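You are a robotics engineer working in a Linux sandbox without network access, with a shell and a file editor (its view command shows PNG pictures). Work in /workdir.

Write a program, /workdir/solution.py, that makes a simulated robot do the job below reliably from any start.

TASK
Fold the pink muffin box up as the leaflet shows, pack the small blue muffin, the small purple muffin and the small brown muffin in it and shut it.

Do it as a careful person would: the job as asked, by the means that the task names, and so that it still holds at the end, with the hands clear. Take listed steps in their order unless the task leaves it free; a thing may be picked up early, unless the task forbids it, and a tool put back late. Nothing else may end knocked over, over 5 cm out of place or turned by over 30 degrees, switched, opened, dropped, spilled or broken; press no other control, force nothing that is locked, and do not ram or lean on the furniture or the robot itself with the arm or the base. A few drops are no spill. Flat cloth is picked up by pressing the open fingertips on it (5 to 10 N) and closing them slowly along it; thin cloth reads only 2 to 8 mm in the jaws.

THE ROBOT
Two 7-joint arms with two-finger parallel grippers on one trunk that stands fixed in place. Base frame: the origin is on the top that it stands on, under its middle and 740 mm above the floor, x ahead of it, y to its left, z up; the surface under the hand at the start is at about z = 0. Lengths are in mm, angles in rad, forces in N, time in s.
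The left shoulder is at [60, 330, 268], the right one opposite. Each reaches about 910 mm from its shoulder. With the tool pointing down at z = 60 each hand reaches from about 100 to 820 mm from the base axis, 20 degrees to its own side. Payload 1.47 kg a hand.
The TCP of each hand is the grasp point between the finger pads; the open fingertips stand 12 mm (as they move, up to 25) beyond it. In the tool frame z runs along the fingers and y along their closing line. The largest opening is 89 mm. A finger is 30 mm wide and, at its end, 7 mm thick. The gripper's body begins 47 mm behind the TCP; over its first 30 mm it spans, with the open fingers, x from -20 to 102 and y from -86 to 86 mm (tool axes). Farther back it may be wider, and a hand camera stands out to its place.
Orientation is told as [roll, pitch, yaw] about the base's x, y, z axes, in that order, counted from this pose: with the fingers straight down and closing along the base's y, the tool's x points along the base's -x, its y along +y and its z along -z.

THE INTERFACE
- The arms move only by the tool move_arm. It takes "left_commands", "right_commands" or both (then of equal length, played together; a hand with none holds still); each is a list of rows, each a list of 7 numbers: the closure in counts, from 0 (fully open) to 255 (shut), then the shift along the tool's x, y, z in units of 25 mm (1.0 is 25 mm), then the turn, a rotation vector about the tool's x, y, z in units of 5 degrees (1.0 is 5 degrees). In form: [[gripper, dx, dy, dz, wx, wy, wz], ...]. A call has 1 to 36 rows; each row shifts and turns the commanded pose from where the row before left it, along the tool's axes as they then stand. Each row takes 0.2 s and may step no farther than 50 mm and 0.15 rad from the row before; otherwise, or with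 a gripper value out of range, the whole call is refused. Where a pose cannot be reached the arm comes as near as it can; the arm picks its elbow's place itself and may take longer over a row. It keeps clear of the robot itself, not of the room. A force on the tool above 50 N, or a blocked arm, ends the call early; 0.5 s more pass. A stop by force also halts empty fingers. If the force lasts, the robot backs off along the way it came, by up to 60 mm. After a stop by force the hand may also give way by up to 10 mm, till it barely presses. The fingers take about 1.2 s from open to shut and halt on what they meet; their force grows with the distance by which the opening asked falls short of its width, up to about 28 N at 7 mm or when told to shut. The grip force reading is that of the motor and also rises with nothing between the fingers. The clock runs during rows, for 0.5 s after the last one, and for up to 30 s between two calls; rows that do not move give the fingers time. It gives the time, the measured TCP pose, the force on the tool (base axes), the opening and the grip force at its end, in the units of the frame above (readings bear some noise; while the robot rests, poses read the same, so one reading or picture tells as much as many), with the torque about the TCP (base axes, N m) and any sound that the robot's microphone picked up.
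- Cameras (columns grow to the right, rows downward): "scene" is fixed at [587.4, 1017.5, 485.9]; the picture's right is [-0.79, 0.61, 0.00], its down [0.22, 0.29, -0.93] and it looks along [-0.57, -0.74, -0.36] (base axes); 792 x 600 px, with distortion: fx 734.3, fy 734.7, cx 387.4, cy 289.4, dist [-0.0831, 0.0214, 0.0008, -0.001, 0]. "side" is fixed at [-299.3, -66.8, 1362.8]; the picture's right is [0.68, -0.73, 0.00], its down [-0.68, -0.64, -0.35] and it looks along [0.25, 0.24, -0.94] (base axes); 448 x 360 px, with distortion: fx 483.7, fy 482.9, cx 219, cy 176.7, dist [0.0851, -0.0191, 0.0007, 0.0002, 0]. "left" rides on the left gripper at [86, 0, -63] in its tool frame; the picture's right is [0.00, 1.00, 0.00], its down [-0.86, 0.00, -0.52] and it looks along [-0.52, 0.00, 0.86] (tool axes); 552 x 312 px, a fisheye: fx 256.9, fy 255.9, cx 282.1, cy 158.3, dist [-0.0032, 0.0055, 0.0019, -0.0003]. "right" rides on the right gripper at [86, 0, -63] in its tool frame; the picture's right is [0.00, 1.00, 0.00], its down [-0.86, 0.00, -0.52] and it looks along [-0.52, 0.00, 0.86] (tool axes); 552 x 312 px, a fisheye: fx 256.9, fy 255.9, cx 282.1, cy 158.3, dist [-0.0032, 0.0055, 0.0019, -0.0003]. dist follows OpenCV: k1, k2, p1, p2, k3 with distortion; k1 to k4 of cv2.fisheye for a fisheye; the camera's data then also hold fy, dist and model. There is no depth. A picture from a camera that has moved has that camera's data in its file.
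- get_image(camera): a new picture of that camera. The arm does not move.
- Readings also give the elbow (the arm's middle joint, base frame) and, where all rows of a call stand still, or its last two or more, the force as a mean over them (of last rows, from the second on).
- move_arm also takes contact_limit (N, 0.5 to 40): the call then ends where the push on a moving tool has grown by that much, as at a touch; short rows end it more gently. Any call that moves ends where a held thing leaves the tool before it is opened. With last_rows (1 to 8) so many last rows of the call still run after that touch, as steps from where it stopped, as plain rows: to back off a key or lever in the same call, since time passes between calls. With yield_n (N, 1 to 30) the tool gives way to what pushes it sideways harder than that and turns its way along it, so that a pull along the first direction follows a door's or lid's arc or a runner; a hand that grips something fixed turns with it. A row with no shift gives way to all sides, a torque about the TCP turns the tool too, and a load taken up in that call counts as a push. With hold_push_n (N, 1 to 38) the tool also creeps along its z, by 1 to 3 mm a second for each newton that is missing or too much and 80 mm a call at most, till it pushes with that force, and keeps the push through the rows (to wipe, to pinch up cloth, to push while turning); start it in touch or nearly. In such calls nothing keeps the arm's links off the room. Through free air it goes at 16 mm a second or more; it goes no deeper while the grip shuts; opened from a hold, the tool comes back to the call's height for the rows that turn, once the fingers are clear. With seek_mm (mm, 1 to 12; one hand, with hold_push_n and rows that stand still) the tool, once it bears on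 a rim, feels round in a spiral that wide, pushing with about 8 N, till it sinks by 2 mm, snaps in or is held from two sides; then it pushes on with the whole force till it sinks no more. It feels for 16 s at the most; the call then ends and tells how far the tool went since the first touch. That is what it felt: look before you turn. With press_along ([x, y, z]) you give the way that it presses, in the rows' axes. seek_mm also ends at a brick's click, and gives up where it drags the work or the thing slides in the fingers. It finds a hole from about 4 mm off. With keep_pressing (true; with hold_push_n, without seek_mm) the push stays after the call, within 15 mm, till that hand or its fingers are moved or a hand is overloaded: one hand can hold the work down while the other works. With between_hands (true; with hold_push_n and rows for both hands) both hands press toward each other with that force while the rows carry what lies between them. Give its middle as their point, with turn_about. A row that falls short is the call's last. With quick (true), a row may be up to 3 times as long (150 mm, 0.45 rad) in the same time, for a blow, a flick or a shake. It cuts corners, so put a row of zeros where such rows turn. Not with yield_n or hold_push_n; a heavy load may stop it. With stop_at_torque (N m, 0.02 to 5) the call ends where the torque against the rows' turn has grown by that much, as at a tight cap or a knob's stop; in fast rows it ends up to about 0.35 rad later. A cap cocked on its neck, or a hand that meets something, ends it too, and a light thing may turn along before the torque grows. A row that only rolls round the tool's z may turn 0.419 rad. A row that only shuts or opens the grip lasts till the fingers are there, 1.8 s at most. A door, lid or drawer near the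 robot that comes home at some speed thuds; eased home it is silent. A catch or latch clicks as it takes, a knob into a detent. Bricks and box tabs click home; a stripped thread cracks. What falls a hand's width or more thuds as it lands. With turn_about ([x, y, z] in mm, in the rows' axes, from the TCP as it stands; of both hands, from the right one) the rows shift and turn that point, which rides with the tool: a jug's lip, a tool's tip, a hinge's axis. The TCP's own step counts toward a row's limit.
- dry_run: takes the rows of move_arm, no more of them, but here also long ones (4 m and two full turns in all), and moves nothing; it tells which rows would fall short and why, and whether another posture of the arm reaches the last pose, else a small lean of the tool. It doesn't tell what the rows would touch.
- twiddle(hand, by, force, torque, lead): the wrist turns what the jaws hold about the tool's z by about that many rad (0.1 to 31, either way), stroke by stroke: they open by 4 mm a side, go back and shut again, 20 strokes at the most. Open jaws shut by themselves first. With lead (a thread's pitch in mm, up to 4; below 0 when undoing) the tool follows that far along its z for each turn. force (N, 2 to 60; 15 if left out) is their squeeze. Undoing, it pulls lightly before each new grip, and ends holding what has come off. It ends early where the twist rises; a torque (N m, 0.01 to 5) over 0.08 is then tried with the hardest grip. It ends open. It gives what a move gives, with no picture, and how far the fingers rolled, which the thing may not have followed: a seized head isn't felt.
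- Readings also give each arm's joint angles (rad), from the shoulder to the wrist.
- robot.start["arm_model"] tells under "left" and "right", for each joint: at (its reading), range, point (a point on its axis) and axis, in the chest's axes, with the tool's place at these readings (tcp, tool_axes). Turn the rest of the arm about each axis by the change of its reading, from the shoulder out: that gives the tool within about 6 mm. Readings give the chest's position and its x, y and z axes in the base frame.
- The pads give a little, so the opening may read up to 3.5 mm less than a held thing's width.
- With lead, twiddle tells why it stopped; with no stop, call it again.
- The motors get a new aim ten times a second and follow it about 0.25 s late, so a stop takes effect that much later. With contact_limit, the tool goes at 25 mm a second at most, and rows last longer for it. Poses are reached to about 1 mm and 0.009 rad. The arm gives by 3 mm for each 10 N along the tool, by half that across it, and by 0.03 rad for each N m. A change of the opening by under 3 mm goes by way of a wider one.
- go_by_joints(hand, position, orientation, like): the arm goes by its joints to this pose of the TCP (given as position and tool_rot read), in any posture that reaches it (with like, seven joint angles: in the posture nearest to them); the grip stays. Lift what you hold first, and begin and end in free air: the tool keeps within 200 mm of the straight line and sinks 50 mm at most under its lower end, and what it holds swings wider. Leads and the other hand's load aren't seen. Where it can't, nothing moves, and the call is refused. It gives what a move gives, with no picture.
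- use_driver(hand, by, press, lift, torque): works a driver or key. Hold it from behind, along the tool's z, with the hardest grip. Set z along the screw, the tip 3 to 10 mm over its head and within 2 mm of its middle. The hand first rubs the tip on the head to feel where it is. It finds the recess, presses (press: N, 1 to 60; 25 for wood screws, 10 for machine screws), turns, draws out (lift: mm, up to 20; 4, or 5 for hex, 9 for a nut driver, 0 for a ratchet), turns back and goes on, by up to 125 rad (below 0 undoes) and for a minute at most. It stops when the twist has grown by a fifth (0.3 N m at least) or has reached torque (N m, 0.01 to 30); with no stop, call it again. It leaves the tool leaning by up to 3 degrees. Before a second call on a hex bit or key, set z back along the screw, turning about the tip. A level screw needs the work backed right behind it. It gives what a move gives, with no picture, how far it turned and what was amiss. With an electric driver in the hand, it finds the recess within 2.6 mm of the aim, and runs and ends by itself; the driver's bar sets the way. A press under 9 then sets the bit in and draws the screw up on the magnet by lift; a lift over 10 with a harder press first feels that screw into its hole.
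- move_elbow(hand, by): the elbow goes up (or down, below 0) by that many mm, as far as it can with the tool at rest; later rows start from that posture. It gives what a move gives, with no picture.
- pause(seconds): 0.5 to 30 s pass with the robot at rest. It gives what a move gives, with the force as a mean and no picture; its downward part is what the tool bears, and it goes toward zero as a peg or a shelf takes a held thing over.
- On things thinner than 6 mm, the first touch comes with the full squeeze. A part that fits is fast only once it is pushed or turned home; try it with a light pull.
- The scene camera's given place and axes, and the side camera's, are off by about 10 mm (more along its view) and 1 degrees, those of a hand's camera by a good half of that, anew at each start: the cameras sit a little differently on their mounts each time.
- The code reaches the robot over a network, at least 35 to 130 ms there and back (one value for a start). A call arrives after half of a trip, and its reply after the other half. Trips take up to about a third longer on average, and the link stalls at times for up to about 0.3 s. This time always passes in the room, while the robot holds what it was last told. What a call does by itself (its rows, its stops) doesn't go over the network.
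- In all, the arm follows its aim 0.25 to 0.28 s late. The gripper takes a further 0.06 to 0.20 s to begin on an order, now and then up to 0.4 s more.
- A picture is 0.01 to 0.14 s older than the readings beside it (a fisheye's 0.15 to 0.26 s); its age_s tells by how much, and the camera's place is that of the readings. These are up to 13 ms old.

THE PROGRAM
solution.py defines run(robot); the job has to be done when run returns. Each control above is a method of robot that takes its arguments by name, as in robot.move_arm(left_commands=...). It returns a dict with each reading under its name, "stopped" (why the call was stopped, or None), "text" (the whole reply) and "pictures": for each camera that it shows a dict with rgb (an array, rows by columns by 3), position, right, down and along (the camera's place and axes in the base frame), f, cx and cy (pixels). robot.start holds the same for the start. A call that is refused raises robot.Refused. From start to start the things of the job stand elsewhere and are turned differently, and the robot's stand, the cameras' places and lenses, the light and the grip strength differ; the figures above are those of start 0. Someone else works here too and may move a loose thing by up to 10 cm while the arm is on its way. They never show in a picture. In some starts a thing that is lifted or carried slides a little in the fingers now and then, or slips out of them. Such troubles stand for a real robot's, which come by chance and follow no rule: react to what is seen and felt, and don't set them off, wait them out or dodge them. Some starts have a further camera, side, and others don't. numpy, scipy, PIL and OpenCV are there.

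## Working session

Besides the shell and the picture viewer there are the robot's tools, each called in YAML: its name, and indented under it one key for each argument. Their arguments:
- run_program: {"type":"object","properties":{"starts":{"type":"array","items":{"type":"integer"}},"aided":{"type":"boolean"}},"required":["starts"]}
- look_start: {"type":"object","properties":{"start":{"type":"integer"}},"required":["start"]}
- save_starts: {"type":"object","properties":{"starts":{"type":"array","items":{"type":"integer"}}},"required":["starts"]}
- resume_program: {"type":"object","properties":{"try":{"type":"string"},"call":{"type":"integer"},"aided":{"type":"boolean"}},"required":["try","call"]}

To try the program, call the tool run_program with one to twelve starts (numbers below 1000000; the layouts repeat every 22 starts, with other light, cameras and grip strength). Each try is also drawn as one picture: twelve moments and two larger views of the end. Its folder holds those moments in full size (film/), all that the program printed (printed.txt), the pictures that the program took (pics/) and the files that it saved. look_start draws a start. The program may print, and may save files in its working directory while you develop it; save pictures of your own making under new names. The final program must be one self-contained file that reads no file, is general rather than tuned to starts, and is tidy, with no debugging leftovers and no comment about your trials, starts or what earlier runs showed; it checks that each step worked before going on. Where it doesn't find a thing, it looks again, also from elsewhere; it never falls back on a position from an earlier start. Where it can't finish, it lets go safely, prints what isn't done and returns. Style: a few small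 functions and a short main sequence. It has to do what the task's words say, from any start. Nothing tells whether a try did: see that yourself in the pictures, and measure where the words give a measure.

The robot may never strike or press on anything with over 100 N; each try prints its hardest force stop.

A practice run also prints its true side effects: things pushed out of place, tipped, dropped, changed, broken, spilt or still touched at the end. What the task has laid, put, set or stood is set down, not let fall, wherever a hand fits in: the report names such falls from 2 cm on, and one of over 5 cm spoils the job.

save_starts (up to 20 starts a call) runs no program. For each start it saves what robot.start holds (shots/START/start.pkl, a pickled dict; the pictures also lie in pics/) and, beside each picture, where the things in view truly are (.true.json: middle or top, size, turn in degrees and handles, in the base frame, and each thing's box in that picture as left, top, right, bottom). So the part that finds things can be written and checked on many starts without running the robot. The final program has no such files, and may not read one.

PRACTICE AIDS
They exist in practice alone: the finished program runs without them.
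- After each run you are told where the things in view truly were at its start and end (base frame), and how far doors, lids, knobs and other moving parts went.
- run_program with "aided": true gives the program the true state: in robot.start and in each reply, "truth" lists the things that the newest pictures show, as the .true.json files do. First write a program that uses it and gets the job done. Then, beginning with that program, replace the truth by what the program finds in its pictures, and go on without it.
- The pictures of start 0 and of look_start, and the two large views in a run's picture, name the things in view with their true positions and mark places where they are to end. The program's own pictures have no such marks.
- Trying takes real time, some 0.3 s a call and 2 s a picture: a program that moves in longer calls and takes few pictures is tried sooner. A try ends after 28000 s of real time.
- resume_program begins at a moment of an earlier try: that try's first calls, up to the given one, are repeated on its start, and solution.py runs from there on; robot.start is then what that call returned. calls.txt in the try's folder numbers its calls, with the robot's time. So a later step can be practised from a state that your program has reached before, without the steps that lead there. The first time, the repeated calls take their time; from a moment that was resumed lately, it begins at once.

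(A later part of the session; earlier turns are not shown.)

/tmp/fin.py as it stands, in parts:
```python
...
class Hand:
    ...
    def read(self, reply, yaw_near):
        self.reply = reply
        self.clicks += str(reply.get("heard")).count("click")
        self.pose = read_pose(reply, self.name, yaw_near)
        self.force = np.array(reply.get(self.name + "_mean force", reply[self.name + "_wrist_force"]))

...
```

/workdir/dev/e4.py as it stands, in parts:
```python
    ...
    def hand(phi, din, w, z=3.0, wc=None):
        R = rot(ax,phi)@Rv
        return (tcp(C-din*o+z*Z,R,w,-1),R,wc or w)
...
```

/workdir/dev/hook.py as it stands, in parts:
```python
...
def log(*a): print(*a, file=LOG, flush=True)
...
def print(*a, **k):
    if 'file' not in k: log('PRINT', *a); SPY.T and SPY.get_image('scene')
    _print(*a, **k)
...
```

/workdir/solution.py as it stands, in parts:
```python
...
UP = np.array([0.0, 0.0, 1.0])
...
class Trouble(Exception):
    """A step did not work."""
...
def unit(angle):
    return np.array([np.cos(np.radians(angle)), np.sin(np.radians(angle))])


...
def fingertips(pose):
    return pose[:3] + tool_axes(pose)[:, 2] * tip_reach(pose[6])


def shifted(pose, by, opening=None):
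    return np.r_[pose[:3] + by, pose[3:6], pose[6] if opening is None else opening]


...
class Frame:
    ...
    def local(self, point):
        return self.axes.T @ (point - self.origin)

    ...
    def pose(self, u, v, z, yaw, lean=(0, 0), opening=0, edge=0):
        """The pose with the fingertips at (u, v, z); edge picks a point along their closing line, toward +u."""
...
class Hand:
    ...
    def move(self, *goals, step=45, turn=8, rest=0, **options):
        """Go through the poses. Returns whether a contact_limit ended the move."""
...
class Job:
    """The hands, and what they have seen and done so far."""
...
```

run_program:
  starts: [3017,3039,3061]
  aided: true

```text
start 3017: the program ran to its end; ended at 443 s after 247 calls; force stops 4, the hardest at 50 N; side effects: none; picture: runs/064_start3017/film.png
truly, at the start (base frame, mm): pink muffin box middle [74.0, -149.0, 2.0], turned 174.0 degrees; small blue muffin middle [98.0, 196.0, 21.0], turned 83.0 degrees; pink muffin box inside top [74.0, -151.0, 3.0], turned 174.0 degrees; small purple muffin middle [186.0, 193.0, 21.0], turned 153.0 degrees; small brown muffin middle [273.0, 174.0, 21.0], turned -137.0 degrees; box leaflet middle [336.0, -176.0, 133.0], turned -89.0 degrees; pink muffin box left side middle [176.0, -159.0, 2.0], turned to -0.0 degrees (shut 90.0, open 0.0); pink muffin box left front ear middle [187.0, -53.0, 2.0], turned to -0.0 degrees (shut 90.0, open 0.0); long platter middle [186.0, 189.0, 6.0], turned -97.0 degrees; pink muffin box left back ear middle [165.0, -266.0, 2.0], turned to 0.0 degrees (shut 90.0, open 0.0)
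truly, at the end (base frame, mm): pink muffin box middle [379.0, -99.0, 2.0], turned -177.0 degrees; small blue muffin middle [98.0, 196.0, 21.0], turned 83.0 degrees; pink muffin box inside top [379.0, -101.0, 3.0], turned -177.0 degrees; small purple muffin middle [186.0, 193.0, 21.0], turned 153.0 degrees; small brown muffin middle [273.0, 174.0, 21.0], turned -137.0 degrees; pink muffin box lid flap middle [398.0, -405.0, 2.0], turned to 0.3 degrees (shut 90.0, open 0.0); pink muffin box lid middle [392.0, -308.0, 2.0], turned to -0.0 degrees (shut 90.0, open 0.0); pink muffin box left lid wing middle [484.0, -306.0, 2.0], turned to 0.0 degrees (shut 90.0, open 0.0); box leaflet middle [604.0, -175.0, 133.0], turned -90.0 degrees; pink muffin box left side middle [456.0, -94.0, 27.0], turned to 89.4 degrees (shut 90.0, open 0.0); pink muffin box left back ear middle [479.0, -194.0, 27.0], turned to -37.4 degrees (shut 90.0, open 0.0); pink muffin box right lid wing middle [301.0, -317.0, 2.0], turned to 0.2 degrees (shut 90.0, open 0.0); pink muffin box left front ear middle [468.0, 8.0, 27.0], turned to -37.5 degrees (shut 90.0, open 0.0); pink muffin box right back ear middle [335.0, -175.0, 28.0], turned to 99.2 degrees (shut 90.0, open 0.0); pink muffin box back wall middle [386.0, -206.0, 2.0], turned to 0.0 degrees (shut 90.0, open 0.0); pink muffin box right side middle [302.0, -104.0, 27.0], turned to 88.5 degrees (shut 90.0, open 0.0)
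truly, parts that move: pink muffin box left side turns from 90 (shut) to 0 (open) degrees: -0 at the start, -0 to 160.1 on the way, 89.4 at the end; pink muffin box left front ear turns from 90 (shut) to 0 (open) degrees: -0 at the start, -75.4 to 0.1 on the way, -37.5 at the end; pink muffin box left back ear turns from 90 (shut) to 0 (open) degrees: 0 at the start, -75.3 to 0.1 on the way, -37.4 at the end; pink muffin box front wall turns from 90 (shut) to 0 (open) degrees: -0 at the start, -0 to 0.1 on the way, 0 at the end; pink muffin box wall top turns from 90 (shut) to 0 (open) degrees: -0 at the start, -0.3 to 0.1 on the way, -0.2 at the end; pink muffin box back wall turns from 90 (shut) to 0 (open) degrees: -0 at the start, -0.4 to 0.1 on the way, 0 at the end; pink muffin box inner wall turns from 90 (shut) to 0 (open) degrees: 0 at the start, 0 to 0.3 on the way, 0.2 at the end; pink muffin box left lid wing turns from 90 (shut) to 0 (open) degrees: 0 at the start, 0 to 0 on the way, 0 at the end
Again: the right hand was stopped in row 20 (left hand): the force on the tool passed its limit at 50 N (the readings are from after the stop); the commanded pose is now the measured one
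Again: the right hand was stopped in row 6 (right hand): the force on the tool passed its limit at 50 N (the readings are from after the stop); the commanded pose is now the measured one
Again: the right hand was stopped in row 7 (right hand): the force on the tool passed its limit at 50 N (the readings are from after the stop); the commanded pose is now the measured one
Again: the right hand was stopped in row 7 (right hand): the force on the tool passed its limit at 50 N (the readings are from after the stop); the commanded pose is now the measured one
Stopped: these creases do not stay folded: far front ear, far back ear, near front ear, near back ear. Not done: fold ears, stop, fold lid flaps, raise back wall, pack muffins, shut lid, push box back, put leaflet back, leave box shut

start 3039: the program ran to its end; ended at 406 s after 210 calls; force stops 0; side effects: none; picture: runs/064_start3039/film.png
truly, at the start (base frame, mm): pink muffin box middle [74.0, -149.0, 2.0], turned 174.0 degrees; small blue muffin middle [98.0, 196.0, 21.0], turned 83.0 degrees; pink muffin box inside top [74.0, -151.0, 3.0], turned 174.0 degrees; small purple muffin middle [187.0, 193.0, 21.0], turned 153.0 degrees; small brown muffin middle [273.0, 174.0, 21.0], turned -137.0 degrees; box leaflet middle [336.0, -176.0, 133.0], turned -89.0 degrees; pink muffin box left front ear middle [187.0, -53.0, 2.0], turned to -0.0 degrees (shut 90.0, open 0.0); long platter middle [186.0, 189.0, 6.0], turned -97.0 degrees; pink muffin box left side middle [176.0, -160.0, 2.0], turned to -0.0 degrees (shut 90.0, open 0.0); pink muffin box left back ear middle [165.0, -266.0, 2.0], turned to 0.0 degrees (shut 90.0, open 0.0)
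truly, at the end (base frame, mm): pink muffin box middle [335.0, -131.0, 2.0], turned -178.0 degrees; small blue muffin middle [98.0, 196.0, 21.0], turned 83.0 degrees; pink muffin box inside top [335.0, -133.0, 3.0], turned -178.0 degrees; small purple muffin middle [187.0, 193.0, 21.0], turned 153.0 degrees; small brown muffin middle [273.0, 174.0, 21.0], turned -137.0 degrees; pink muffin box lid flap middle [343.0, -438.0, 2.0], turned to 0.0 degrees (shut 90.0, open 0.0); pink muffin box left lid wing middle [432.0, -341.0, 2.0], turned to 0.2 degrees (shut 90.0, open 0.0); pink muffin box lid middle [340.0, -340.0, 2.0], turned to 0.0 degrees (shut 90.0, open 0.0); pink muffin box left side middle [412.0, -129.0, 27.0], turned to 87.5 degrees (shut 90.0, open 0.0); pink muffin box left back ear middle [386.0, -208.0, 28.0], turned to 90.7 degrees (shut 90.0, open 0.0); box leaflet middle [603.0, -177.0, 133.0], turned -90.0 degrees; pink muffin box left front ear middle [381.0, -53.0, 28.0], turned to 92.3 degrees (shut 90.0, open 0.0); pink muffin box right lid wing middle [249.0, -346.0, 2.0], turned to 0.1 degrees (shut 90.0, open 0.0); pink muffin box right back ear middle [287.0, -210.0, 29.0], turned to 92.2 degrees (shut 90.0, open 0.0); pink muffin box back wall middle [337.0, -238.0, 2.0], turned to -0.1 degrees (shut 90.0, open 0.0); pink muffin box right side middle [256.0, -133.0, 27.0], turned to 86.2 degrees (shut 90.0, open 0.0)
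truly, parts that move: pink muffin box left front ear turns from 90 (shut) to 0 (open) degrees: -0 at the start, -75.8 to 172 on the way, 92.3 at the end; pink muffin box left side turns from 90 (shut) to 0 (open) degrees: -0 at the start, -0 to 160.3 on the way, 87.5 at the end; pink muffin box left back ear turns from 90 (shut) to 0 (open) degrees: 0 at the start, -75.8 to 169.6 on the way, 90.7 at the end; pink muffin box front wall turns from 90 (shut) to 0 (open) degrees: -0 at the start, -0 to 0.2 on the way, 0.2 at the end; pink muffin box wall top turns from 90 (shut) to 0 (open) degrees: -0 at the start, -0.3 to -0 on the way, -0.3 at the end; pink muffin box inner wall turns from 90 (shut) to 0 (open) degrees: 0 at the start, 0 to 0.4 on the way, 0.3 at the end; pink muffin box back wall turns from 90 (shut) to 0 (open) degrees: -0 at the start, -0.2 to 0.1 on the way, -0.1 at the end; pink muffin box left lid wing turns from 90 (shut) to 0 (open) degrees: 0 at the start, 0 to 0.2 on the way, 0.2 at the end
Stopped: dev stop. Not done: stop, fold lid flaps, raise back wall, pack muffins, shut lid, push box back, put leaflet back, leave box shut

start 3061: the program ran to its end; ended at 389 s after 203 calls; force stops 0; side effects: none; picture: runs/064_start3061/film.png
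truly, at the start (base frame, mm): pink muffin box middle [74.0, -149.0, 2.0], turned 174.0 degrees; small blue muffin middle [98.0, 196.0, 21.0], turned 83.0 degrees; pink muffin box inside top [74.0, -151.0, 3.0], turned 174.0 degrees; small purple muffin middle [186.0, 193.0, 21.0], turned 153.0 degrees; small brown muffin middle [273.0, 174.0, 21.0], turned -137.0 degrees; box leaflet middle [336.0, -176.0, 133.0], turned -89.0 degrees; long platter middle [186.0, 189.0, 6.0], turned -97.0 degrees; pink muffin box left side middle [176.0, -159.0, 2.0], turned to -0.0 degrees (shut 90.0, open 0.0); pink muffin box left front ear middle [187.0, -53.0, 2.0], turned to -0.0 degrees (shut 90.0, open 0.0); pink muffin box left back ear middle [165.0, -266.0, 2.0], turned to 0.0 degrees (shut 90.0, open 0.0); folded blue t-shirt middle [242.0, 571.0, 31.0], turned -89.0 degrees
truly, at the end (base frame, mm): pink muffin box middle [337.0, -131.0, 2.0], turned -179.0 degrees; small blue muffin middle [98.0, 196.0, 21.0], turned 83.0 degrees; pink muffin box inside top [337.0, -133.0, 3.0], turned -179.0 degrees; small purple muffin middle [186.0, 193.0, 21.0], turned 153.0 degrees; small brown muffin middle [273.0, 174.0, 21.0], turned -137.0 degrees; pink muffin box lid flap middle [345.0, -438.0, 2.0], turned to 0.0 degrees (shut 90.0, open 0.0); pink muffin box left lid wing middle [434.0, -341.0, 2.0], turned to 0.2 degrees (shut 90.0, open 0.0); pink muffin box lid middle [342.0, -341.0, 2.0], turned to 0.0 degrees (shut 90.0, open 0.0); pink muffin box left side middle [414.0, -129.0, 27.0], turned to 89.1 degrees (shut 90.0, open 0.0); pink muffin box left back ear middle [387.0, -208.0, 27.0], turned to 90.8 degrees (shut 90.0, open 0.0); box leaflet middle [604.0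, -178.0, 133.0], turned -90.0 degrees; pink muffin box left front ear middle [383.0, -53.0, 27.0], turned to 91.4 degrees (shut 90.0, open 0.0); pink muffin box right lid wing middle [251.0, -346.0, 2.0], turned to 0.1 degrees (shut 90.0, open 0.0); pink muffin box right back ear middle [290.0, -210.0, 28.0], turned to 91.5 degrees (shut 90.0, open 0.0); pink muffin box back wall middle [340.0, -239.0, 2.0], turned to -0.1 degrees (shut 90.0, open 0.0); pink muffin box right side middle [260.0, -133.0, 27.0], turned to 87.9 degrees (shut 90.0, open 0.0)
truly, parts that move: pink muffin box left side turns from 90 (shut) to 0 (open) degrees: -0 at the start, -0 to 160.9 on the way, 89.1 at the end; pink muffin box left front ear turns from 90 (shut) to 0 (open) degrees: -0 at the start, -78.1 to 170.6 on the way, 91.4 at the end; pink muffin box left back ear turns from 90 (shut) to 0 (open) degrees: 0 at the start, -78 to 169.4 on the way, 90.8 at the end; pink muffin box front wall turns from 90 (shut) to 0 (open) degrees: -0 at the start, -0 to 0.1 on the way, 0 at the end; pink muffin box wall top turns from 90 (shut) to 0 (open) degrees: -0 at the start, -0.3 to -0 on the way, -0.3 at the end; pink muffin box inner wall turns from 90 (shut) to 0 (open) degrees: 0 at the start, 0 to 0.4 on the way, 0.3 at the end; pink muffin box back wall turns from 90 (shut) to 0 (open) degrees: -0 at the start, -0.2 to 0.5 on the way, -0.1 at the end; pink muffin box left lid wing turns from 90 (shut) to 0 (open) degrees: 0 at the start, 0 to 0.2 on the way, 0.2 at the end
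Stopped: dev stop. Not done: stop, fold lid flaps, raise back wall, pack muffins, shut lid, push box back, put leaflet back, leave box shut
```

```bash
cd /workdir; for r in 064_start3017 064_start3039; do echo == $r; grep -n -m1 "fold_ears" runs/$r/log.txt; n=$(grep -n -m1 "fold_ears" runs/$r/log.txt | cut -d: -f1); sed -n "$((n-24)),$((n+40))p" runs/$r/log.txt | cut -c1-200; done
```

```text
== 064_start3017
185:#171 fold_ears L[326.4 27.3 109.7] w0 |
#148 back_off R[ 181.8 -141. 4.3] w0 | RS19
#149 seat R[ 196.7 -142.3 2.8] w0 row 13: TOUCH |
#150 seat R[ 197.6 -142.6 4.6] w0 F[-5 0 1] | RS21
#151 swing R[ 211.7 -142.7 27.7] w0 F[-4 0 -1] | RS50
#152 lift_panel R[ 232.9 -142.1 35.3] w0 F[-4 0 -2] | RS74
#153 fold_panel R[ 191.3 -142.3 39.4] w0 | RS35
#154 fold_panel R[ 194.2 -142.1 24.4] w0 |
#155 fold_panel R[ 283.6 -141.1 30.7] w0 F[-3 1 1] | RS133
#156 fold_panel R[ 291.4 -141. 22.2] w0 F[-4 -3 7] row 10: TOUCH | RBE-37 RFE-37 RS148
#157 fold_panel R[ 291.4 -141. 22.2] w0 F[-5 -3 7] |
#158 fold_panel R[ 293.4 -140.7 18.4] w0 F[-3 -4 10] | RBE-55 RFE-55 RS154
#159 fold_panel R[ 294.9 -140.9 15.5] w0 F[-6 -3 12] | RBE-72 RFE-72 RS159
#160 fold_panel R[ 295.7 -140.5 13.8] w0 F[-11 -7 26] | RBE-79 RFE-79 RS161
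#161 fold_panel R[ 229.6 -142.8 44.7] w0 | RBE-38 RFE-38 RS90
#162 fold_panel R[ 213.8 -140.4 110.5] w0 |
#163 rise L[334.4 -84.5 82.9] w0 | B(334,-136 y1.0)
#164 fold_beside L[333.3 40.5 147.8] w0 |
#165 rise R[ 214.9 -139.9 150.3] w0 |
#166 park_right R[ 340. -190.9 120.5] w0 |
#167 park_right R[ 428. -435.3 102.6] w0 |
#168 go_by_joints joints right [ 32. -11. -47. 143. -12. 45. -52.] -> [-10. -8. -6. 144. -1. 44. -60.] |
#169 fold L[330.9 -83. 212. ] w0 |
#170 fold pic left |
  SEE [ 332.7 -136.2    1.8] err [-1.3 -0.2  0.8] q0.99 
#171 fold_ears L[326.4 27.3 109.7] w0 |
#172 touch_down L[327.8 27.2 7.3] w0 |
#173 touch_down L[328.7 25.4 2.7] w0 row 6: TOUCH |
#174 hold_down L[327.9 25.7 2.5] w0 F[ 2 -1 6] |
#175 hold_down L[327.9 25.7 2.3] w0 F[-1 1 14] |
#176 fold_ears R[ 335.3 -246.9 113.8] w0 |
#177 fold_ear R[ 208.8 -220.1 11.4] w0 |
#178 fold_ear R[ 268.4 -212.9 10. ] w39 row 20: the force on the tool passed its limit at 50 N (the readings are from after the stop) | B(364,-107 y7.0) RBE10 RS96
PRINT Again: the right hand was stopped in row 20 (left hand): the force on the tool passed its limit at 50 N (the readings are from after the stop); the commanded pose is now the measured one
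#179 print pic scene | RBE9 RS95
#180 let_go R[ 267.4 -213.2 11.6] w53 | B(371,-105 y5.0) RBE14 RFE-37
#181 let_go R[ 267.9 -213.7 42.8] w80 | B(380,-100 y3.0) RBE13 RS96
#182 rise R[ 265.3 -212.8 131.4] w80 | RBE5 RS91
#183 rise L[328.5 27.5 130.6] w0 |
#184 fold L[327.1 157.8 191.2] w0 |
#185 park_right R[ 340.3 -263. 119.6] w0 |
#186 park_right R[ 431.4 -436.9 108.8] w0 |
#187 fold L[ 419. -156.3 208.2] w0 |
#188 fold pic left |
  SEE [378.7 -97.8   4. ] err [-1.3  2.2  1. ] q0.98 
#189 fold_ears L[368.2 61.1 111.9] w0 |
#190 touch_down L[368.6 60.1 8.9] w0 |
#191 touch_down L[366.2 62.6 2.8] w0 row 9: TOUCH |
#192 hold_down L[366.2 63.2 2.7] w0 F[ 2 -3 8] |
#193 hold_down L[366.2 63.1 2.5] w0 F[ 0 0 14] |
#194 fold_ears R[ 386.3 -204.6 111.7] w0 |
#195 fold_ear R[ 257.2 -183.9 10.3] w0 |
#196 fold_ear R[ 310.7 -152.1 14.2] w12 F[-1 -2 0] | LS89 RBE169 RS90
#197 fold_ear R[ 332.6 -146. 14.3] w76 | RBE90 RS89
#198 fold_ear R[ 331.1 -144.4 95.9] w76 |
#199 fold_ear R[ 512.7 -167.7 42.4] w0 F[-6 -1 3] row 6: the force on the tool passed its limit at 50 N (the readings are from after the stop) | leaf(605,-175 y-90)
PRINT Again: the right hand was stopped in row 6 (right hand): the force on the tool passed its limit at 50 N (the readings are from after the stop); the commanded pose is now the measured one
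#200 print pic scene |
#201 rise R[ 511. -167.2 130.4] w0 | leaf(604,-175 y-90)
#202 rise L[366.7 63.5 130.3] w0 |
#203 fold L[367.2 194. 188.9] w0 |
#204 park_right R[ 430. -433.9 107. ] w0 |
#205 fold L[ 466.4 -117.1 220.3] w0 |
#206 go_by_joints joints left [35. 27. 17. 79. -8. 75. 52.] -> [50. 27. -3. 79. 1. 75. 47.] |
#207 fold pic left |
  SEE! [378.6 -97.9   4.2] err [-1.4  2.1  1.2] q0.90 {'near back ear': '-76/90'}
== 064_start3039
191:#175 fold_ears L[328.2 28.3 108.8] w0 |
#153 back_off R[ 182.6 -137.7 2.9] w0 | RS22
#154 seat R[ 198.3 -137.4 3.3] w0 row 16: TOUCH | RS23
#155 seat R[ 199. -137.1 4. ] w0 F[-3 -1 1] |
#156 swing R[ 213.5 -137.1 26.3] w0 F[-4 0 -1] | RS51
#157 lift_panel R[ 234.5 -137.9 36.1] w0 F[-3 2 -1] | RS76
#158 fold_panel R[ 192.9 -137.8 41.2] w0 | RS36
#159 fold_panel R[ 194.7 -136.8 23.6] w0 |
#160 fold_panel R[ 284.5 -136.6 29.7] w0 F[-2 -1 3] | RS134
  GAP 19 [ 328.  -100.1  113.7    0. ] [ 313.9 -110.4  105.3    0. ] row 6
#161 fold_panel R[ 295.1 -136.1 15.1] w0 F[-10 -1 12] | RBE-72 RFE-72 RS159
#162 fold_panel R[ 295.2 -136.1 15. ] w0 F[-10 0 12] | RBE-74 RFE-74 RS160
#163 fold_panel R[ 295.5 -136.1 14. ] w0 F[-13 2 19] | RBE-77 RFE-78 RS161
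#164 fold_panel R[ 232.3 -137.5 44.3] w0 | RBE-39 RFE-39 RS88
#165 fold_panel R[ 216.7 -137.4 109.6] w0 |
#166 rise L[331.9 -75.8 82.5] w0 | B(335,-132 y2.0)
#167 fold_beside L[331. 52.3 143.8] w0 |
#168 rise R[ 215.7 -137.3 152.6] w0 |
#169 go_by_joints joints right [ 67. -46. -15. 162. -12. 64. -28.] -> [ 51. -45. 1. 162. 0. 63. -39.] |
#170 park_right R[ 339.8 -186.4 121.4] w0 |
#171 park_right R[ 430.1 -432.5 104.4] w0 |
#172 go_by_joints joints right [ 19. -9. -34. 143. -7. 45. -55.] -> [ -9. -8. -6. 143. -1. 45. -60.] |
#173 fold L[333.3 -83.1 215.2] w0 |
#174 fold pic left |
  SEE [ 334.2 -132.1    1.5] err [-0.8 -0.1 -0.5] q0.99 
#175 fold_ears L[328.2 28.3 108.8] w0 |
#176 touch_down L[331.6 30.5 8. ] w0 |
#177 touch_down L[330.9 27.8 2.8] w0 row 6: TOUCH | B(336,-132 y2.0)
#178 hold_down L[330.9 28.1 2.6] w0 F[ 0 -2 8] |
#179 hold_down L[330.9 28.1 2.4] w0 F[-1 0 14] |
#180 fold_ears R[ 335. -241.5 108.3] w0 |
#181 fold_ear R[ 212.8 -214.5 15.4] w0 |
#182 fold_ear R[ 264.3 -179.9 11.8] w12 F[ 1 -2 0] | B(338,-132 y2.0) RBE172 RS86
#183 fold_ear R[ 286.1 -175.4 11.7] w77 | RBE92
#184 fold_ear R[ 287.2 -174.8 96.8] w77 |
#185 fold_ear R[ 461.3 -207.9 9.2] w0 |
#186 fold_ear R[ 407.5 -177. 14.5] w12 F[ 2 -1 0] | B(335,-131 y1.0) LBE170 LS92
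#187 fold_ear R[ 385.4 -173.1 14.4] w76 | LBE91 LS89
#188 fold_ear R[ 380.8 -171.8 99.1] w76 |
  GAP 19 [346.  -67.7 185.3   0. ] [364.2 -62.2 183.    0. ] row 2
#189 rise L[327.7 31.1 93.1] w0 |
#190 fold_ears R[ 365.5 -280.9 111.2] w0 |
#191 touch_down R[ 366.8 -278.9 7.3] w0 |
#192 touch_down R[ 368.6 -280.9 3.1] w0 row 7: TOUCH |
#193 hold_down R[ 368.5 -280.9 2.8] w0 F[2 2 8] |
#194 hold_down R[ 368.5 -280.9 2.7] w0 F[-1 1 15] |
#195 fold_ears L[432.5 -18.2 115.9] w0 |
#196 fold_ear L[454.7 -47.9 10.8] w0 |
#197 fold_ear L[407.3 -86.7 10. ] w11 | B(335,-131 y2.0) LFE172 LS88
#198 fold_ear L[384.1 -89.3 10.8] w76 | LFE92
#199 fold_ear L[381.8 -89.3 93.7] w76 |
#200 fold_ear L[211.2 -61.3 13.6] w0 |
#201 fold_ear L[258.5 -87.7 11.9] w12 | RFE172
#202 fold_ear L[283.2 -89.8 10.6] w76 | RFE95
#203 fold_ear L[282.8 -92.5 95.9] w76 |
#204 rise R[ 364.3 -279.5 94.7] w0 |
#205 park_right R[ 432.5 -436.8 104.9] w0 |
#206 fold L[ 417.9 -153.7 212.4] w0 |
#207 fold pic left |
  SEE [ 333.3 -130.9    1.2] err [-1.7  0.1 -0.8] q1.00 
PRINT Stopped: dev stop. Not done: stop, fold lid flaps, raise back wall, pack muffins, shut lid, push box back, put leaflet back, leave box shut
#208 print pic scene |
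#209 rise R[ 432.2 -435.8 130.3] w0 |
#210 rise L[ 418.6 -152.7 222.8] w0 |
END 405.5
```

```bash
cd /workdir; python3 - <<'E'
import glob,re,numpy as np
rows=[]
for d in sorted(glob.glob('runs/*')):
    if int(d[5:8])<50: continue
    try: L=open(d+'/log.txt').read().split('\n')
    except: continue
    S={}; pk={'LS':0,'RS':0}; after=None; first=None
    for l in L:
        if not l.startswith('#'): continue
        w=l.split()[1]
        if w=='fold_ears' and first is None and S: first=(S.get('LS'),S.get('RS'),pk['LS'],pk['RS'])
        if w=='fold_front' and after is None and S: after=(S.get('LS'),S.get('RS'))
        for k,v in re.findall(r' (LS|RS)(-?\d+)',l): S[k]=int(v); pk[k]=max(pk[k],int(v))
    if first and after: rows.append((d[5:],*first,*after))
a=np.array([r[1:] for r in rows],float)
print(len(a)); 
for i,n in enumerate(['LS before','RS before','LS peak','RS peak','LS after','RS after']): print(n,dict(zip(*[x.tolist() for x in np.unique(a[:,i],return_counts=True)])))
print([r for r in rows if r[1]>=90 or r[2]>=90])
E
grep -n "LS\|RS" runs/064_start3017/log.txt | cut -c1-170 | sed -n 1,60p
```

```text
69
LS before {82.0: 2, 84.0: 4, 85.0: 12, 86.0: 10, 87.0: 5, 88.0: 23, 89.0: 3, 90.0: 10}
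RS before {82.0: 6, 83.0: 15, 84.0: 7, 85.0: 1, 86.0: 3, 87.0: 14, 88.0: 5, 89.0: 2, 90.0: 6, 91.0: 5, 92.0: 5}
LS peak {148.0: 1, 149.0: 1, 159.0: 9, 160.0: 48, 161.0: 10}
RS peak {148.0: 1, 159.0: 1, 160.0: 43, 161.0: 24}
LS after {82.0: 1, 83.0: 1, 84.0: 4, 85.0: 14, 86.0: 11, 87.0: 23, 88.0: 9, 89.0: 5, 90.0: 1}
RS after {83.0: 12, 84.0: 13, 85.0: 2, 86.0: 6, 87.0: 18, 88.0: 4, 89.0: 7, 90.0: 7}
[('055_start26', 90, 87, 160, 161, 89, 87), ('056_start51', 90, 88, 161, 161, 89, 87), ('060_start1012', 82, 91, 148, 160, 82, 90), ('060_start1013', 88, 90, 160, 160, 87, 89), ('060_start1015', 90, 90, 161, 160, 86, 89), ('060_start1016', 88, 91, 160, 160, 87, 89), ('060_start1017', 82, 91, 149, 160, 83, 89), ('060_start1018', 90, 92, 160, 160, 89, 90), ('060_start1041', 90, 90, 161, 160, 89, 89), ('060_start1042', 88, 91, 160, 161, 88, 89), ('060_start1049', 88, 92, 160, 160, 87, 90), ('060_start1050', 90, 88, 161, 160, 89, 87), ('061_start2207', 90, 89, 161, 160, 87, 87), ('061_start2210', 88, 92, 160, 161, 88, 90), ('061_start2211', 90, 90, 160, 160, 87, 88), ('061_start2212', 90, 91, 161, 160, 86, 90), ('061_start2213', 88, 92, 160, 161, 88, 90), ('061_start2214', 88, 92, 160, 161, 87, 90), ('061_start2215', 88, 90, 160, 160, 87, 87), ('061_start2216', 90, 90, 161, 161, 90, 87)]
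105:#94 swing R[ 439.4 -191.3 32.5] w0 F[ 8 -5 3] | B(318,-142 y-21.0) LS40
106:#95 back_off R[ 456.9 -192.7 3.3] w0 | LS15
109:#98 swing R[ 437.5 -188.5 26.3] w0 F[ 5 -3 1] | LS45
110:#99 lift_panel R[ 416.6 -180.2 36. ] w0 F[2 0 2] | LS73
111:#100 fold_panel R[ 455.1 -195.3 37.9] w0 | LS34
113:#102 fold_panel R[ 370.4 -163.9 31.9] w0 F[ 4 -1 0] | LS129
114:#103 fold_panel R[ 362.7 -159.8 21.9] w0 F[ 0 -4 19] | LBE-26 LFE-26 LS146
115:#104 fold_panel R[ 362.4 -159.5 21.2] w0 F[ 0 -3 17] | LBE-31 LFE-31 LS148
116:#105 fold_panel R[ 361.2 -159.1 19.1] w0 F[ 3 0 16] | LBE-44 LFE-44 LS152
117:#106 fold_panel R[ 359.2 -158.3 15.2] w0 F[ 6 0 13] | B(318,-143 y-21.0) LBE-70 LFE-70 LS159
119:#108 fold_panel R[ 358.8 -158.4 14.4] w0 F[ 8 5 16] | LBE-75 LFE-75 LS160
120:#109 fold_panel R[ 418.4 -181.2 46.4] w0 | LBE-38 LFE-38 LS91
132:#120 carry L[ 387.6 -165.3 21.3] w3 | B(315,-140 y-20.0) LS90
151:#138 swing R[ 215.8 -140.7 34.2] w0 | B(336,-137 y0.0) RS6
160:#147 swing R[ 209. -142.8 31.9] w0 F[-6 -4 1] | B(337,-137 y1.0) RS46
161:#148 back_off R[ 181.8 -141. 4.3] w0 | RS19
163:#150 seat R[ 197.6 -142.6 4.6] w0 F[-5 0 1] | RS21
164:#151 swing R[ 211.7 -142.7 27.7] w0 F[-4 0 -1] | RS50
165:#152 lift_panel R[ 232.9 -142.1 35.3] w0 F[-4 0 -2] | RS74
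166:#153 fold_panel R[ 191.3 -142.3 39.4] w0 | RS35
168:#155 fold_panel R[ 283.6 -141.1 30.7] w0 F[-3 1 1] | RS133
169:#156 fold_panel R[ 291.4 -141. 22.2] w0 F[-4 -3 7] row 10: TOUCH | RBE-37 RFE-37 RS148
171:#158 fold_panel R[ 293.4 -140.7 18.4] w0 F[-3 -4 10] | RBE-55 RFE-55 RS154
172:#159 fold_panel R[ 294.9 -140.9 15.5] w0 F[-6 -3 12] | RBE-72 RFE-72 RS159
173:#160 fold_panel R[ 295.7 -140.5 13.8] w0 F[-11 -7 26] | RBE-79 RFE-79 RS161
174:#161 fold_panel R[ 229.6 -142.8 44.7] w0 | RBE-38 RFE-38 RS90
192:#178 fold_ear R[ 268.4 -212.9 10. ] w39 row 20: the force on the tool passed its limit at 50 N (the readings are from after the stop) | B(364,-107 y7.0) RBE10 RS96
194:#179 print pic scene | RBE9 RS95
196:#181 let_go R[ 267.9 -213.7 42.8] w80 | B(380,-100 y3.0) RBE13 RS96
197:#182 rise R[ 265.3 -212.8 131.4] w80 | RBE5 RS91
212:#196 fold_ear R[ 310.7 -152.1 14.2] w12 F[-1 -2 0] | LS89 RBE169 RS90
213:#197 fold_ear R[ 332.6 -146. 14.3] w76 | RBE90 RS89
233:#215 fold_ear R[ 307.9 -149.1 17.2] w12 | RBE172 RS87
253:#233 fold_ear R[ 309. -148.3 12.4] w12 | RBE170 RS88
```

```bash
cd /workdir; cat > dev/ear1.py <<'E'

def _stop(self): raise Trouble('dev stop')
_stop.__name__='stop'
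Job.fold_front=_stop
def fold_ear(hand, box, side, end, yaw, lean=0):
    def at(angle, room=0):
        along, across = unit(angle)
        offset = 1.5 + room + 6.5 * abs(along) + 15 * abs(across)
        pad = 83 - 35 * across + offset * along
        opening = max(np.interp(angle, (20, 70, 100, 170), (70, 100, 100, 78)) - pad, 0)
        tilt = np.interp(angle, (-40, 70), (lean, 0))
        v = 78 + 35 * along + offset * across
        return box.pose(side * (pad + opening / 2), end * v, 12, yaw, (tilt, 0), opening)

    hand.move(shifted(at(-55, 7), 85 * UP), at(-55, 7))
    for a in (-50,-30,-20,-10,0,10,20,30,40,50,60):
        hand.move(at(a), step=10)
        T=SPY.T; n='left' if side>0 else 'right'
        log('   EAR', side, end, a, 'tip', box.local(fingertips(hand.pose)), 'side', T['B %s side'%n]['now'], 'ear', T['B %s %s ear'%(n,'front' if end>0 else 'back')]['now'], 'F', hand.force)
        if np.linalg.norm(hand.force)>12: raise Trouble('jam')
    hand.move(*[at(a) for a in np.linspace(70, 170, 11)], step=10, rest=4)
    free = box.pose(side * 50, end * 42, 12, yaw, opening=76)
    hand.move(free, step=3, rest=2)
    hand.move(shifted(free, 85 * UP))
E
cat sol/*.py dev/hook.py dev/ear1.py > solution.py; python3 -m py_compile solution.py
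```

```text
(no output)
```

run_program:
  starts: [3017,2214]
  aided: true

```text
start 3017: the program ran to its end; ended at 383 s after 227 calls; force stops 0; side effects: none; picture: runs/065_start3017/film.png
truly, at the start (base frame, mm): pink muffin box middle [74.0, -149.0, 2.0], turned 174.0 degrees; small blue muffin middle [98.0, 196.0, 21.0], turned 83.0 degrees; pink muffin box inside top [74.0, -151.0, 3.0], turned 174.0 degrees; small purple muffin middle [186.0, 193.0, 21.0], turned 153.0 degrees; small brown muffin middle [273.0, 174.0, 21.0], turned -137.0 degrees; box leaflet middle [336.0, -176.0, 133.0], turned -89.0 degrees; pink muffin box left side middle [176.0, -159.0, 2.0], turned to -0.0 degrees (shut 90.0, open 0.0); pink muffin box left front ear middle [187.0, -53.0, 2.0], turned to -0.0 degrees (shut 90.0, open 0.0); long platter middle [186.0, 189.0, 6.0], turned -97.0 degrees; pink muffin box left back ear middle [165.0, -266.0, 2.0], turned to 0.0 degrees (shut 90.0, open 0.0)
truly, at the end (base frame, mm): pink muffin box middle [335.0, -133.0, 2.0], turned -179.0 degrees; small blue muffin middle [98.0, 196.0, 21.0], turned 83.0 degrees; pink muffin box inside top [335.0, -135.0, 3.0], turned -179.0 degrees; small purple muffin middle [186.0, 193.0, 21.0], turned 153.0 degrees; small brown muffin middle [273.0, 174.0, 21.0], turned -137.0 degrees; pink muffin box lid flap middle [342.0, -439.0, 2.0], turned to 0.0 degrees (shut 90.0, open 0.0); pink muffin box left lid wing middle [432.0, -343.0, 2.0], turned to 0.2 degrees (shut 90.0, open 0.0); pink muffin box lid middle [340.0, -342.0, 2.0], turned to 0.0 degrees (shut 90.0, open 0.0); pink muffin box left side middle [412.0, -131.0, 27.0], turned to 88.4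 degrees (shut 90.0, open 0.0); pink muffin box left back ear middle [386.0, -209.0, 28.0], turned to 92.4 degrees (shut 90.0, open 0.0); box leaflet middle [602.0, -176.0, 133.0], turned -90.0 degrees; pink muffin box left front ear middle [381.0, -54.0, 28.0], turned to 90.6 degrees (shut 90.0, open 0.0); pink muffin box right lid wing middle [249.0, -348.0, 2.0], turned to 0.2 degrees (shut 90.0, open 0.0); pink muffin box back wall middle [338.0, -240.0, 2.0], turned to -0.1 degrees (shut 90.0, open 0.0); pink muffin box right back ear middle [288.0, -211.0, 28.0], turned to 92.6 degrees (shut 90.0, open 0.0); pink muffin box right side middle [258.0, -135.0, 27.0], turned to 88.3 degrees (shut 90.0, open 0.0)
truly, parts that move: pink muffin box left side turns from 90 (shut) to 0 (open) degrees: -0 at the start, -0 to 159.7 on the way, 88.4 at the end; pink muffin box left front ear turns from 90 (shut) to 0 (open) degrees: -0 at the start, -73.8 to 169.2 on the way, 90.6 at the end; pink muffin box left back ear turns from 90 (shut) to 0 (open) degrees: 0 at the start, -73.7 to 171.8 on the way, 92.4 at the end; pink muffin box front wall turns from 90 (shut) to 0 (open) degrees: -0 at the start, -0.8 to 0.4 on the way, 0 at the end; pink muffin box wall top turns from 90 (shut) to 0 (open) degrees: -0 at the start, -0.3 to 0.1 on the way, -0.3 at the end; pink muffin box back wall turns from 90 (shut) to 0 (open) degrees: -0 at the start, -1.8 to 0.2 on the way, -0.1 at the end; pink muffin box inner wall turns from 90 (shut) to 0 (open) degrees: 0 at the start, 0 to 0.5 on the way, 0.3 at the end; pink muffin box left lid wing turns from 90 (shut) to 0 (open) degrees: 0 at the start, 0 to 0.2 on the way, 0.2 at the end
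Stopped: dev stop. Not done: stop, fold lid flaps, raise back wall, pack muffins, shut lid, push box back, put leaflet back, leave box shut

start 2214: the program ran to its end; ended at 367 s after 213 calls; force stops 0; side effects: none; picture: runs/065_start2214/film.png
truly, at the start (base frame, mm): pink muffin box middle [159.0, 117.0, 2.0], turned 171.0 degrees; small blue muffin middle [58.0, 506.0, 21.0], turned 119.0 degrees; pink muffin box inside top [159.0, 116.0, 3.0], turned 171.0 degrees; small purple muffin middle [131.0, 556.0, 21.0], turned -171.0 degrees; small brown muffin middle [212.0, 592.0, 21.0], turned -101.0 degrees; box leaflet middle [429.0, 196.0, 133.0], turned -91.0 degrees; pink muffin box left side middle [260.0, 101.0, 2.0], turned to -0.0 degrees (shut 90.0, open 0.0); pink muffin box left front ear middle [277.0, 207.0, 2.0], turned to -0.0 degrees (shut 90.0, open 0.0); pink muffin box left back ear middle [242.0, -5.0, 2.0], turned to 0.0 degrees (shut 90.0, open 0.0); long platter middle [133.0, 553.0, 6.0], turned -61.0 degrees; folded blue t-shirt middle [292.0, 871.0, 31.0], turned -89.0 degrees; folded navy t-shirt middle [295.0, 875.0, 10.0], turned -91.0 degrees; pink muffin box front wall middle [177.0, 223.0, 2.0], turned to -0.0 degrees (shut 90.0, open 0.0); pink muffin box left lid wing middle [215.0, -107.0, 2.0], turned to 0.0 degrees (shut 90.0, open 0.0); pink muffin box wall top middle [181.0, 252.0, 2.0], turned to -0.0 degrees (shut 90.0, open 0.0); pink muffin box back wall middle [141.0, 11.0, 2.0], turned to -0.0 degrees (shut 90.0, open 0.0)
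truly, at the end (base frame, mm): pink muffin box middle [336.0, -11.0, 2.0], turned -178.0 degrees; small blue muffin middle [58.0, 506.0, 21.0], turned 119.0 degrees; pink muffin box inside top [336.0, -12.0, 3.0], turned -178.0 degrees; small purple muffin middle [131.0, 556.0, 21.0], turned -171.0 degrees; small brown muffin middle [212.0, 592.0, 21.0], turned -101.0 degrees; pink muffin box left lid wing middle [434.0, -221.0, 2.0], turned to 0.2 degrees (shut 90.0, open 0.0); pink muffin box lid middle [342.0, -220.0, 2.0], turned to 0.0 degrees (shut 90.0, open 0.0); pink muffin box lid flap middle [345.0, -317.0, 2.0], turned to 0.0 degrees (shut 90.0, open 0.0); pink muffin box left back ear middle [387.0, -86.0, 28.0], turned to 92.3 degrees (shut 90.0, open 0.0); pink muffin box back wall middle [339.0, -118.0, 2.0], turned to -0.1 degrees (shut 90.0, open 0.0); pink muffin box left side middle [413.0, -8.0, 27.0], turned to 88.5 degrees (shut 90.0, open 0.0); pink muffin box right lid wing middle [250.0, -226.0, 2.0], turned to 0.1 degrees (shut 90.0, open 0.0); pink muffin box left front ear middle [381.0, 68.0, 28.0], turned to 90.8 degrees (shut 90.0, open 0.0); pink muffin box right back ear middle [289.0, -88.0, 28.0], turned to 94.5 degrees (shut 90.0, open 0.0); pink muffin box right side middle [258.0, -13.0, 27.0], turned to 87.3 degrees (shut 90.0, open 0.0); pink muffin box right front ear middle [285.0, 66.0, 28.0], turned to 91.0 degrees (shut 90.0, open 0.0)
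truly, parts that move: pink muffin box left side turns from 90 (shut) to 0 (open) degrees: -0 at the start, -0 to 159.8 on the way, 88.5 at the end; pink muffin box left front ear turns from 90 (shut) to 0 (open) degrees: -0 at the start, -73.8 to 169.3 on the way, 90.8 at the end; pink muffin box left back ear turns from 90 (shut) to 0 (open) degrees: 0 at the start, -73.8 to 171.3 on the way, 92.3 at the end; pink muffin box front wall turns from 90 (shut) to 0 (open) degrees: -0 at the start, -2.1 to 0.4 on the way, 0 at the end; pink muffin box left lid wing turns from 90 (shut) to 0 (open) degrees: 0 at the start, 0 to 0.2 on the way, 0.2 at the end; pink muffin box wall top turns from 90 (shut) to 0 (open) degrees: -0 at the start, -0.3 to 0.5 on the way, -0.3 at the end; pink muffin box back wall turns from 90 (shut) to 0 (open) degrees: -0 at the start, -1.9 to 0.5 on the way, -0.1 at the end; pink muffin box inner wall turns from 90 (shut) to 0 (open) degrees: 0 at the start, 0 to 1.1 on the way, 0.3 at the end
Stopped: dev stop. Not done: stop, fold lid flaps, raise back wall, pack muffins, shut lid, push box back, put leaflet back, leave box shut
```

```bash
cd /workdir; for r in runs/065*; do echo $r; grep "EAR\|PRINT" $r/log.txt | cut -c1-150; done
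```

```text
runs/065_start2214
   EAR -1 -1 -50 tip [-120.3  -87.3   12.1] side 88.5 ear -36.6 F [ 0.5 -0.4 -0.1]
   EAR -1 -1 -30 tip [-112.6  -99.5   11.4] side 82.4 ear -12.3 F [-1.   1.5  3.5]
   EAR -1 -1 -20 tip [-106.1 -105.9   11.6] side 83.6 ear -2.6 F [-0.7  0.9  2.4]
   EAR -1 -1 -10 tip [ -99.5 -110.7   11.4] side 89.2 ear 1.2 F [-1.4  0.1  2.2]
   EAR -1 -1 0 tip [ -89.8 -112.7   10.9] side 97.5 ear 4.1 F [-1.3  1.4  2.3]
   EAR -1 -1 10 tip [ -87.1 -114.5   10.4] side 97.8 ear 6.7 F [-0.1 -1.8  0.3]
   EAR -1 -1 20 tip [ -82.8 -115.2   11.3] side 97.0 ear 14.5 F [-1.6  0.8 -0.7]
   EAR -1 -1 30 tip [ -78.2 -115.3   11.6] side 97.3 ear 19.4 F [-2.2 -1.3  0.1]
   EAR -1 -1 40 tip [ -77.8 -114.5   11.6] side 97.1 ear 24.3 F [-2.1 -0.4  0.7]
   EAR -1 -1 50 tip [ -77.8 -113.5   11.5] side 96.0 ear 31.1 F [-1.5 -0.5 -0.5]
   EAR -1 -1 60 tip [ -77.9 -111.    11.8] side 95.1 ear 39.3 F [-2.5 -1.5  0.5]
   EAR 1 -1 -50 tip [120.8 -87.7  11.9] side 88.9 ear -35.0 F [ 0.8 -0.6 -0.3]
   EAR 1 -1 -30 tip [ 112.4 -101.2   11.9] side 88.9 ear -28.4 F [-0.8 -0.7 -1. ]
   EAR 1 -1 -20 tip [ 107.1 -106.7   12.1] side 88.9 ear -18.2 F [0.1 0.6 0. ]
   EAR 1 -1 -10 tip [  99.3 -110.3   11.9] side 89.0 ear -6.7 F [-0.4  0.9  0.4]
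   EAR 1 -1 0 tip [  91.2 -113.1   12. ] side 89.9 ear 5.2 F [ 0.9 -0.4 -0.3]
   EAR 1 -1 10 tip [  87.4 -115.2   11.2] side 89.9 ear 12.3 F [ 0.6 -0.1  0.6]
   EAR 1 -1 20 tip [  82.7 -115.5   11. ] side 90.5 ear 20.3 F [ 0.5 -0.5 -0.4]
   EAR 1 -1 30 tip [  77.4 -115.9   12.2] side 90.7 ear 28.3 F [ 1.7  1.5 -0.2]
   EAR 1 -1 40 tip [  76.9 -115.9   11.6] side 90.9 ear 36.7 F [ 0.8 -1.1  0. ]
   EAR 1 -1 50 tip [  78.  -113.3   12.1] side 91.1 ear 45.4 F [ 1.3 -0.8 -0.1]
   EAR 1 -1 60 tip [  77.5 -110.7   12.6] side 91.1 ear 57.5 F [ 1.5 -0.3 -0.1]
   EAR 1 1 -50 tip [120.7  87.   12.1] side 87.8 ear -34.9 F [-0.3 -0.8 -0.6]
   EAR 1 1 -30 tip [112.9 100.2  11.9] side 87.8 ear -31.1 F [ 0.2 -0.2  0. ]
   EAR 1 1 -20 tip [107.3 106.   11.9] side 87.8 ear -20.0 F [-0.2 -0.3 -0.1]
   EAR 1 1 -10 tip [100.2 110.2  12.1] side 87.9 ear -8.7 F [ 0.9 -0.3  0.5]
   EAR 1 1 0 tip [ 91.1 114.4  11.4] side 90.2 ear 1.7 F [0.7 0.3 0.2]
   EAR 1 1 10 tip [ 87.7 114.6  12.2] side 90.2 ear 8.1 F [0.8 0.4 0.2]
   EAR 1 1 20 tip [ 83.4 115.3  12.6] side 90.2 ear 16.0 F [ 1.   0.1 -0.5]
   EAR 1 1 30 tip [ 77.6 115.8  11.7] side 90.4 ear 25.5 F [0.7 0.9 1.4]
   EAR 1 1 40 tip [ 77.7 116.1  12.4] side 90.6 ear 33.3 F [ 0.6  0.1 -0.6]
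   EAR 1 1 50 tip [ 78.  113.6  11.9] side 90.8 ear 41.8 F [ 0.4 -0.1 -1.1]
   EAR 1 1 60 tip [ 77.7 110.5  12.7] side 90.8 ear 54.7 F [ 0.9  0.  -0.9]
   EAR -1 1 -50 tip [-121.4   86.1   12.2] side 86.4 ear -36.5 F [-0.3  0.4 -1.1]
   EAR -1 1 -30 tip [-112.5  100.3   11.3] side 86.4 ear -30.3 F [ 0.1 -0.7 -0.3]
   EAR -1 1 -20 tip [-107.7  107.2   12.2] side 86.4 ear -19.7 F [-0.2  0.3 -0.4]
   EAR -1 1 -10 tip [-98.8 110.2  12.2] side 86.8 ear -7.2 F [-0.1  0.1 -0.5]
   EAR -1 1 0 tip [-91.1 113.   11.6] side 90.2 ear 0.5 F [-0.1 -0.7 -0.9]
   EAR -1 1 10 tip [-87.2 113.8  11.7] side 90.3 ear 7.6 F [-1.   0.6 -1.4]
   EAR -1 1 20 tip [-82.6 115.7  12.2] side 90.3 ear 15.6 F [ 0.2 -0.3 -0.3]
   EAR -1 1 30 tip [-78.8 116.4  12.2] side 90.3 ear 21.3 F [ 0.1 -0.6  0.1]
   EAR -1 1 40 tip [-77.3 115.4  11.8] side 90.6 ear 32.9 F [-1.3 -0.4 -0.3]
   EAR -1 1 50 tip [-77.2 113.4  11.8] side 90.6 ear 41.5 F [-0.1  1.   0.1]
   EAR -1 1 60 tip [-78.  110.5  12.1] side 90.6 ear 53.5 F [-1.1 -0.3  0.5]
PRINT Stopped: dev stop. Not done: stop, fold lid flaps, raise back wall, pack muffins, shut lid, push box back, put leaflet back, leave box shut
runs/065_start3017
   EAR -1 -1 -50 tip [-119.   -87.6   12.6] side 90.2 ear -36.0 F [-1.7  0.  -0.5]
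   EAR -1 -1 -30 tip [-113.7 -100.7   12.1] side 85.6 ear -20.1 F [-0.5 -0.3  0.2]
   EAR -1 -1 -20 tip [-107.6 -107.4   12. ] side 85.6 ear -9.5 F [-0.8 -0.1  0.1]
   EAR -1 -1 -10 tip [ -99.6 -110.4   12.4] side 88.7 ear -1.4 F [-0.9  0.9  2.6]
   EAR -1 -1 0 tip [ -91.8 -113.3   11.6] side 94.4 ear 2.4 F [-0.9  0.5  1.3]
   EAR -1 -1 10 tip [ -87.3 -115.5   11.8] side 96.1 ear 6.4 F [0.1 0.2 0.3]
   EAR -1 -1 20 tip [ -84.2 -115.5   11.5] side 96.0 ear 11.6 F [-0.3 -0.2 -0.1]
   EAR -1 -1 30 tip [ -78.6 -115.    11.5] side 96.6 ear 20.5 F [ 0.3  0.1 -0.5]
   EAR -1 -1 40 tip [ -76.6 -115.1   11.4] side 96.4 ear 27.9 F [-0.2 -0.2 -0.3]
   EAR -1 -1 50 tip [ -78.4 -113.8   12.2] side 95.8 ear 33.8 F [-1.8  0.7  0.6]
   EAR -1 -1 60 tip [ -77.2 -110.    12. ] side 93.4 ear 50.2 F [-0.5 -1.  -0.1]
   EAR 1 -1 -50 tip [120.  -87.8  10.4] side 88.7 ear -35.1 F [ 0.3  0.2 -0.2]
   EAR 1 -1 -30 tip [ 111.8 -100.1   10.3] side 88.4 ear -26.8 F [0.4 0.3 0. ]
   EAR 1 -1 -20 tip [ 107.  -105.7   10.5] side 88.4 ear -16.6 F [ 0.3 -0.3  0.3]
   EAR 1 -1 -10 tip [  99.9 -110.3   11.9] side 89.4 ear -5.6 F [0.2 0.4 0.2]
   EAR 1 -1 0 tip [  91.7 -112.2   12.3] side 90.2 ear 7.2 F [ 0.8 -0.1 -0.1]
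   EAR 1 -1 10 tip [  87.1 -113.6   12.2] side 90.2 ear 15.9 F [ 0.5  0.3 -0.3]
   EAR 1 -1 20 tip [  82.5 -115.    13.6] side 90.3 ear 23.0 F [ 1.2 -0.5  0.3]
   EAR 1 -1 30 tip [  78.2 -117.    12.1] side 90.5 ear 28.5 F [ 0.  -0.2 -1. ]
   EAR 1 -1 40 tip [  77.6 -116.6   12.6] side 90.5 ear 37.5 F [ 0.  -0.3 -0.3]
   EAR 1 -1 50 tip [  78.2 -113.6   13. ] side 90.7 ear 46.6 F [1.6 0.1 0.3]
   EAR 1 -1 60 tip [  77.3 -111.6   11.2] side 90.9 ear 57.4 F [-0.4 -1.2  0. ]
   EAR 1 1 -50 tip [121.   87.2  12.2] side 87.0 ear -35.1 F [ 0.1 -0.3 -1. ]
   EAR 1 1 -30 tip [113.7 100.3  12.6] side 87.0 ear -31.0 F [0.5 0.1 0.2]
   EAR 1 1 -20 tip [107.  106.5  12.3] side 87.0 ear -17.8 F [ 0.8 -0.5 -0.6]
   EAR 1 1 -10 tip [ 99.5 110.3  11. ] side 87.5 ear -6.9 F [ 0.6 -0.1 -0.3]
   EAR 1 1 0 tip [ 92.  112.1  13.2] side 90.2 ear 1.3 F [1.6 0.5 0.3]
   EAR 1 1 10 tip [ 86.5 113.4  12.4] side 90.2 ear 11.9 F [ 0.1  0.4 -0.3]
   EAR 1 1 20 tip [ 83.1 114.5  12.6] side 90.2 ear 17.9 F [0.5 1.  0.8]
   EAR 1 1 30 tip [ 77.5 116.   11.2] side 90.3 ear 26.2 F [ 0.1  0.9 -0.5]
   EAR 1 1 40 tip [ 76.4 114.7  11.9] side 90.8 ear 36.6 F [ 0.9  0.4 -0.2]
   EAR 1 1 50 tip [ 77.3 113.5  12. ] side 90.8 ear 43.9 F [0.6 1.  0.2]
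   EAR 1 1 60 tip [ 77.9 111.4  10.9] side 91.1 ear 54.1 F [-0.3  1.1  0.9]
   EAR -1 1 -50 tip [-119.8   88.2    9.9] side 86.4 ear -36.0 F [-0.1 -0.3  0. ]
   EAR -1 1 -30 tip [-112.6  101.5   10.4] side 86.4 ear -31.5 F [-0.2 -0.3 -0.8]
   EAR -1 1 -20 tip [-106.9  106.9   11.3] side 86.4 ear -20.3 F [ 0.7 -0.3  0.2]
   EAR -1 1 -10 tip [-98.2 112.6  11. ] side 87.4 ear -8.0 F [-0.3 -0.8 -0.4]
   EAR -1 1 0 tip [-91.2 112.4  14.8] side 89.8 ear -1.1 F [ 0.4 -0.1 -1. ]
   EAR -1 1 10 tip [-86.1 114.9  13.4] side 90.3 ear 8.2 F [-1.  -0.4  0.4]
   EAR -1 1 20 tip [-83.3 114.5  13.2] side 90.3 ear 13.9 F [-0.5 -0.1 -0.2]
   EAR -1 1 30 tip [-78.4 115.2  12.2] side 90.3 ear 22.4 F [ 0.4 -0.3 -0.7]
   EAR -1 1 40 tip [-78.2 114.1  11.7] side 90.9 ear 32.9 F [-0.6  0.3  0.2]
   EAR -1 1 50 tip [-77.7 113.4  11.4] side 91.2 ear 41.2 F [-0.9  1.4  0.7]
   EAR -1 1 60 tip [-77.3 111.2  11.8] side 91.2 ear 54.1 F [-1.3 -0.2 -0.3]
PRINT Stopped: dev stop. Not done: stop, fold lid flaps, raise back wall, pack muffins, shut lid, push box back, put leaflet back, leave box shut
```

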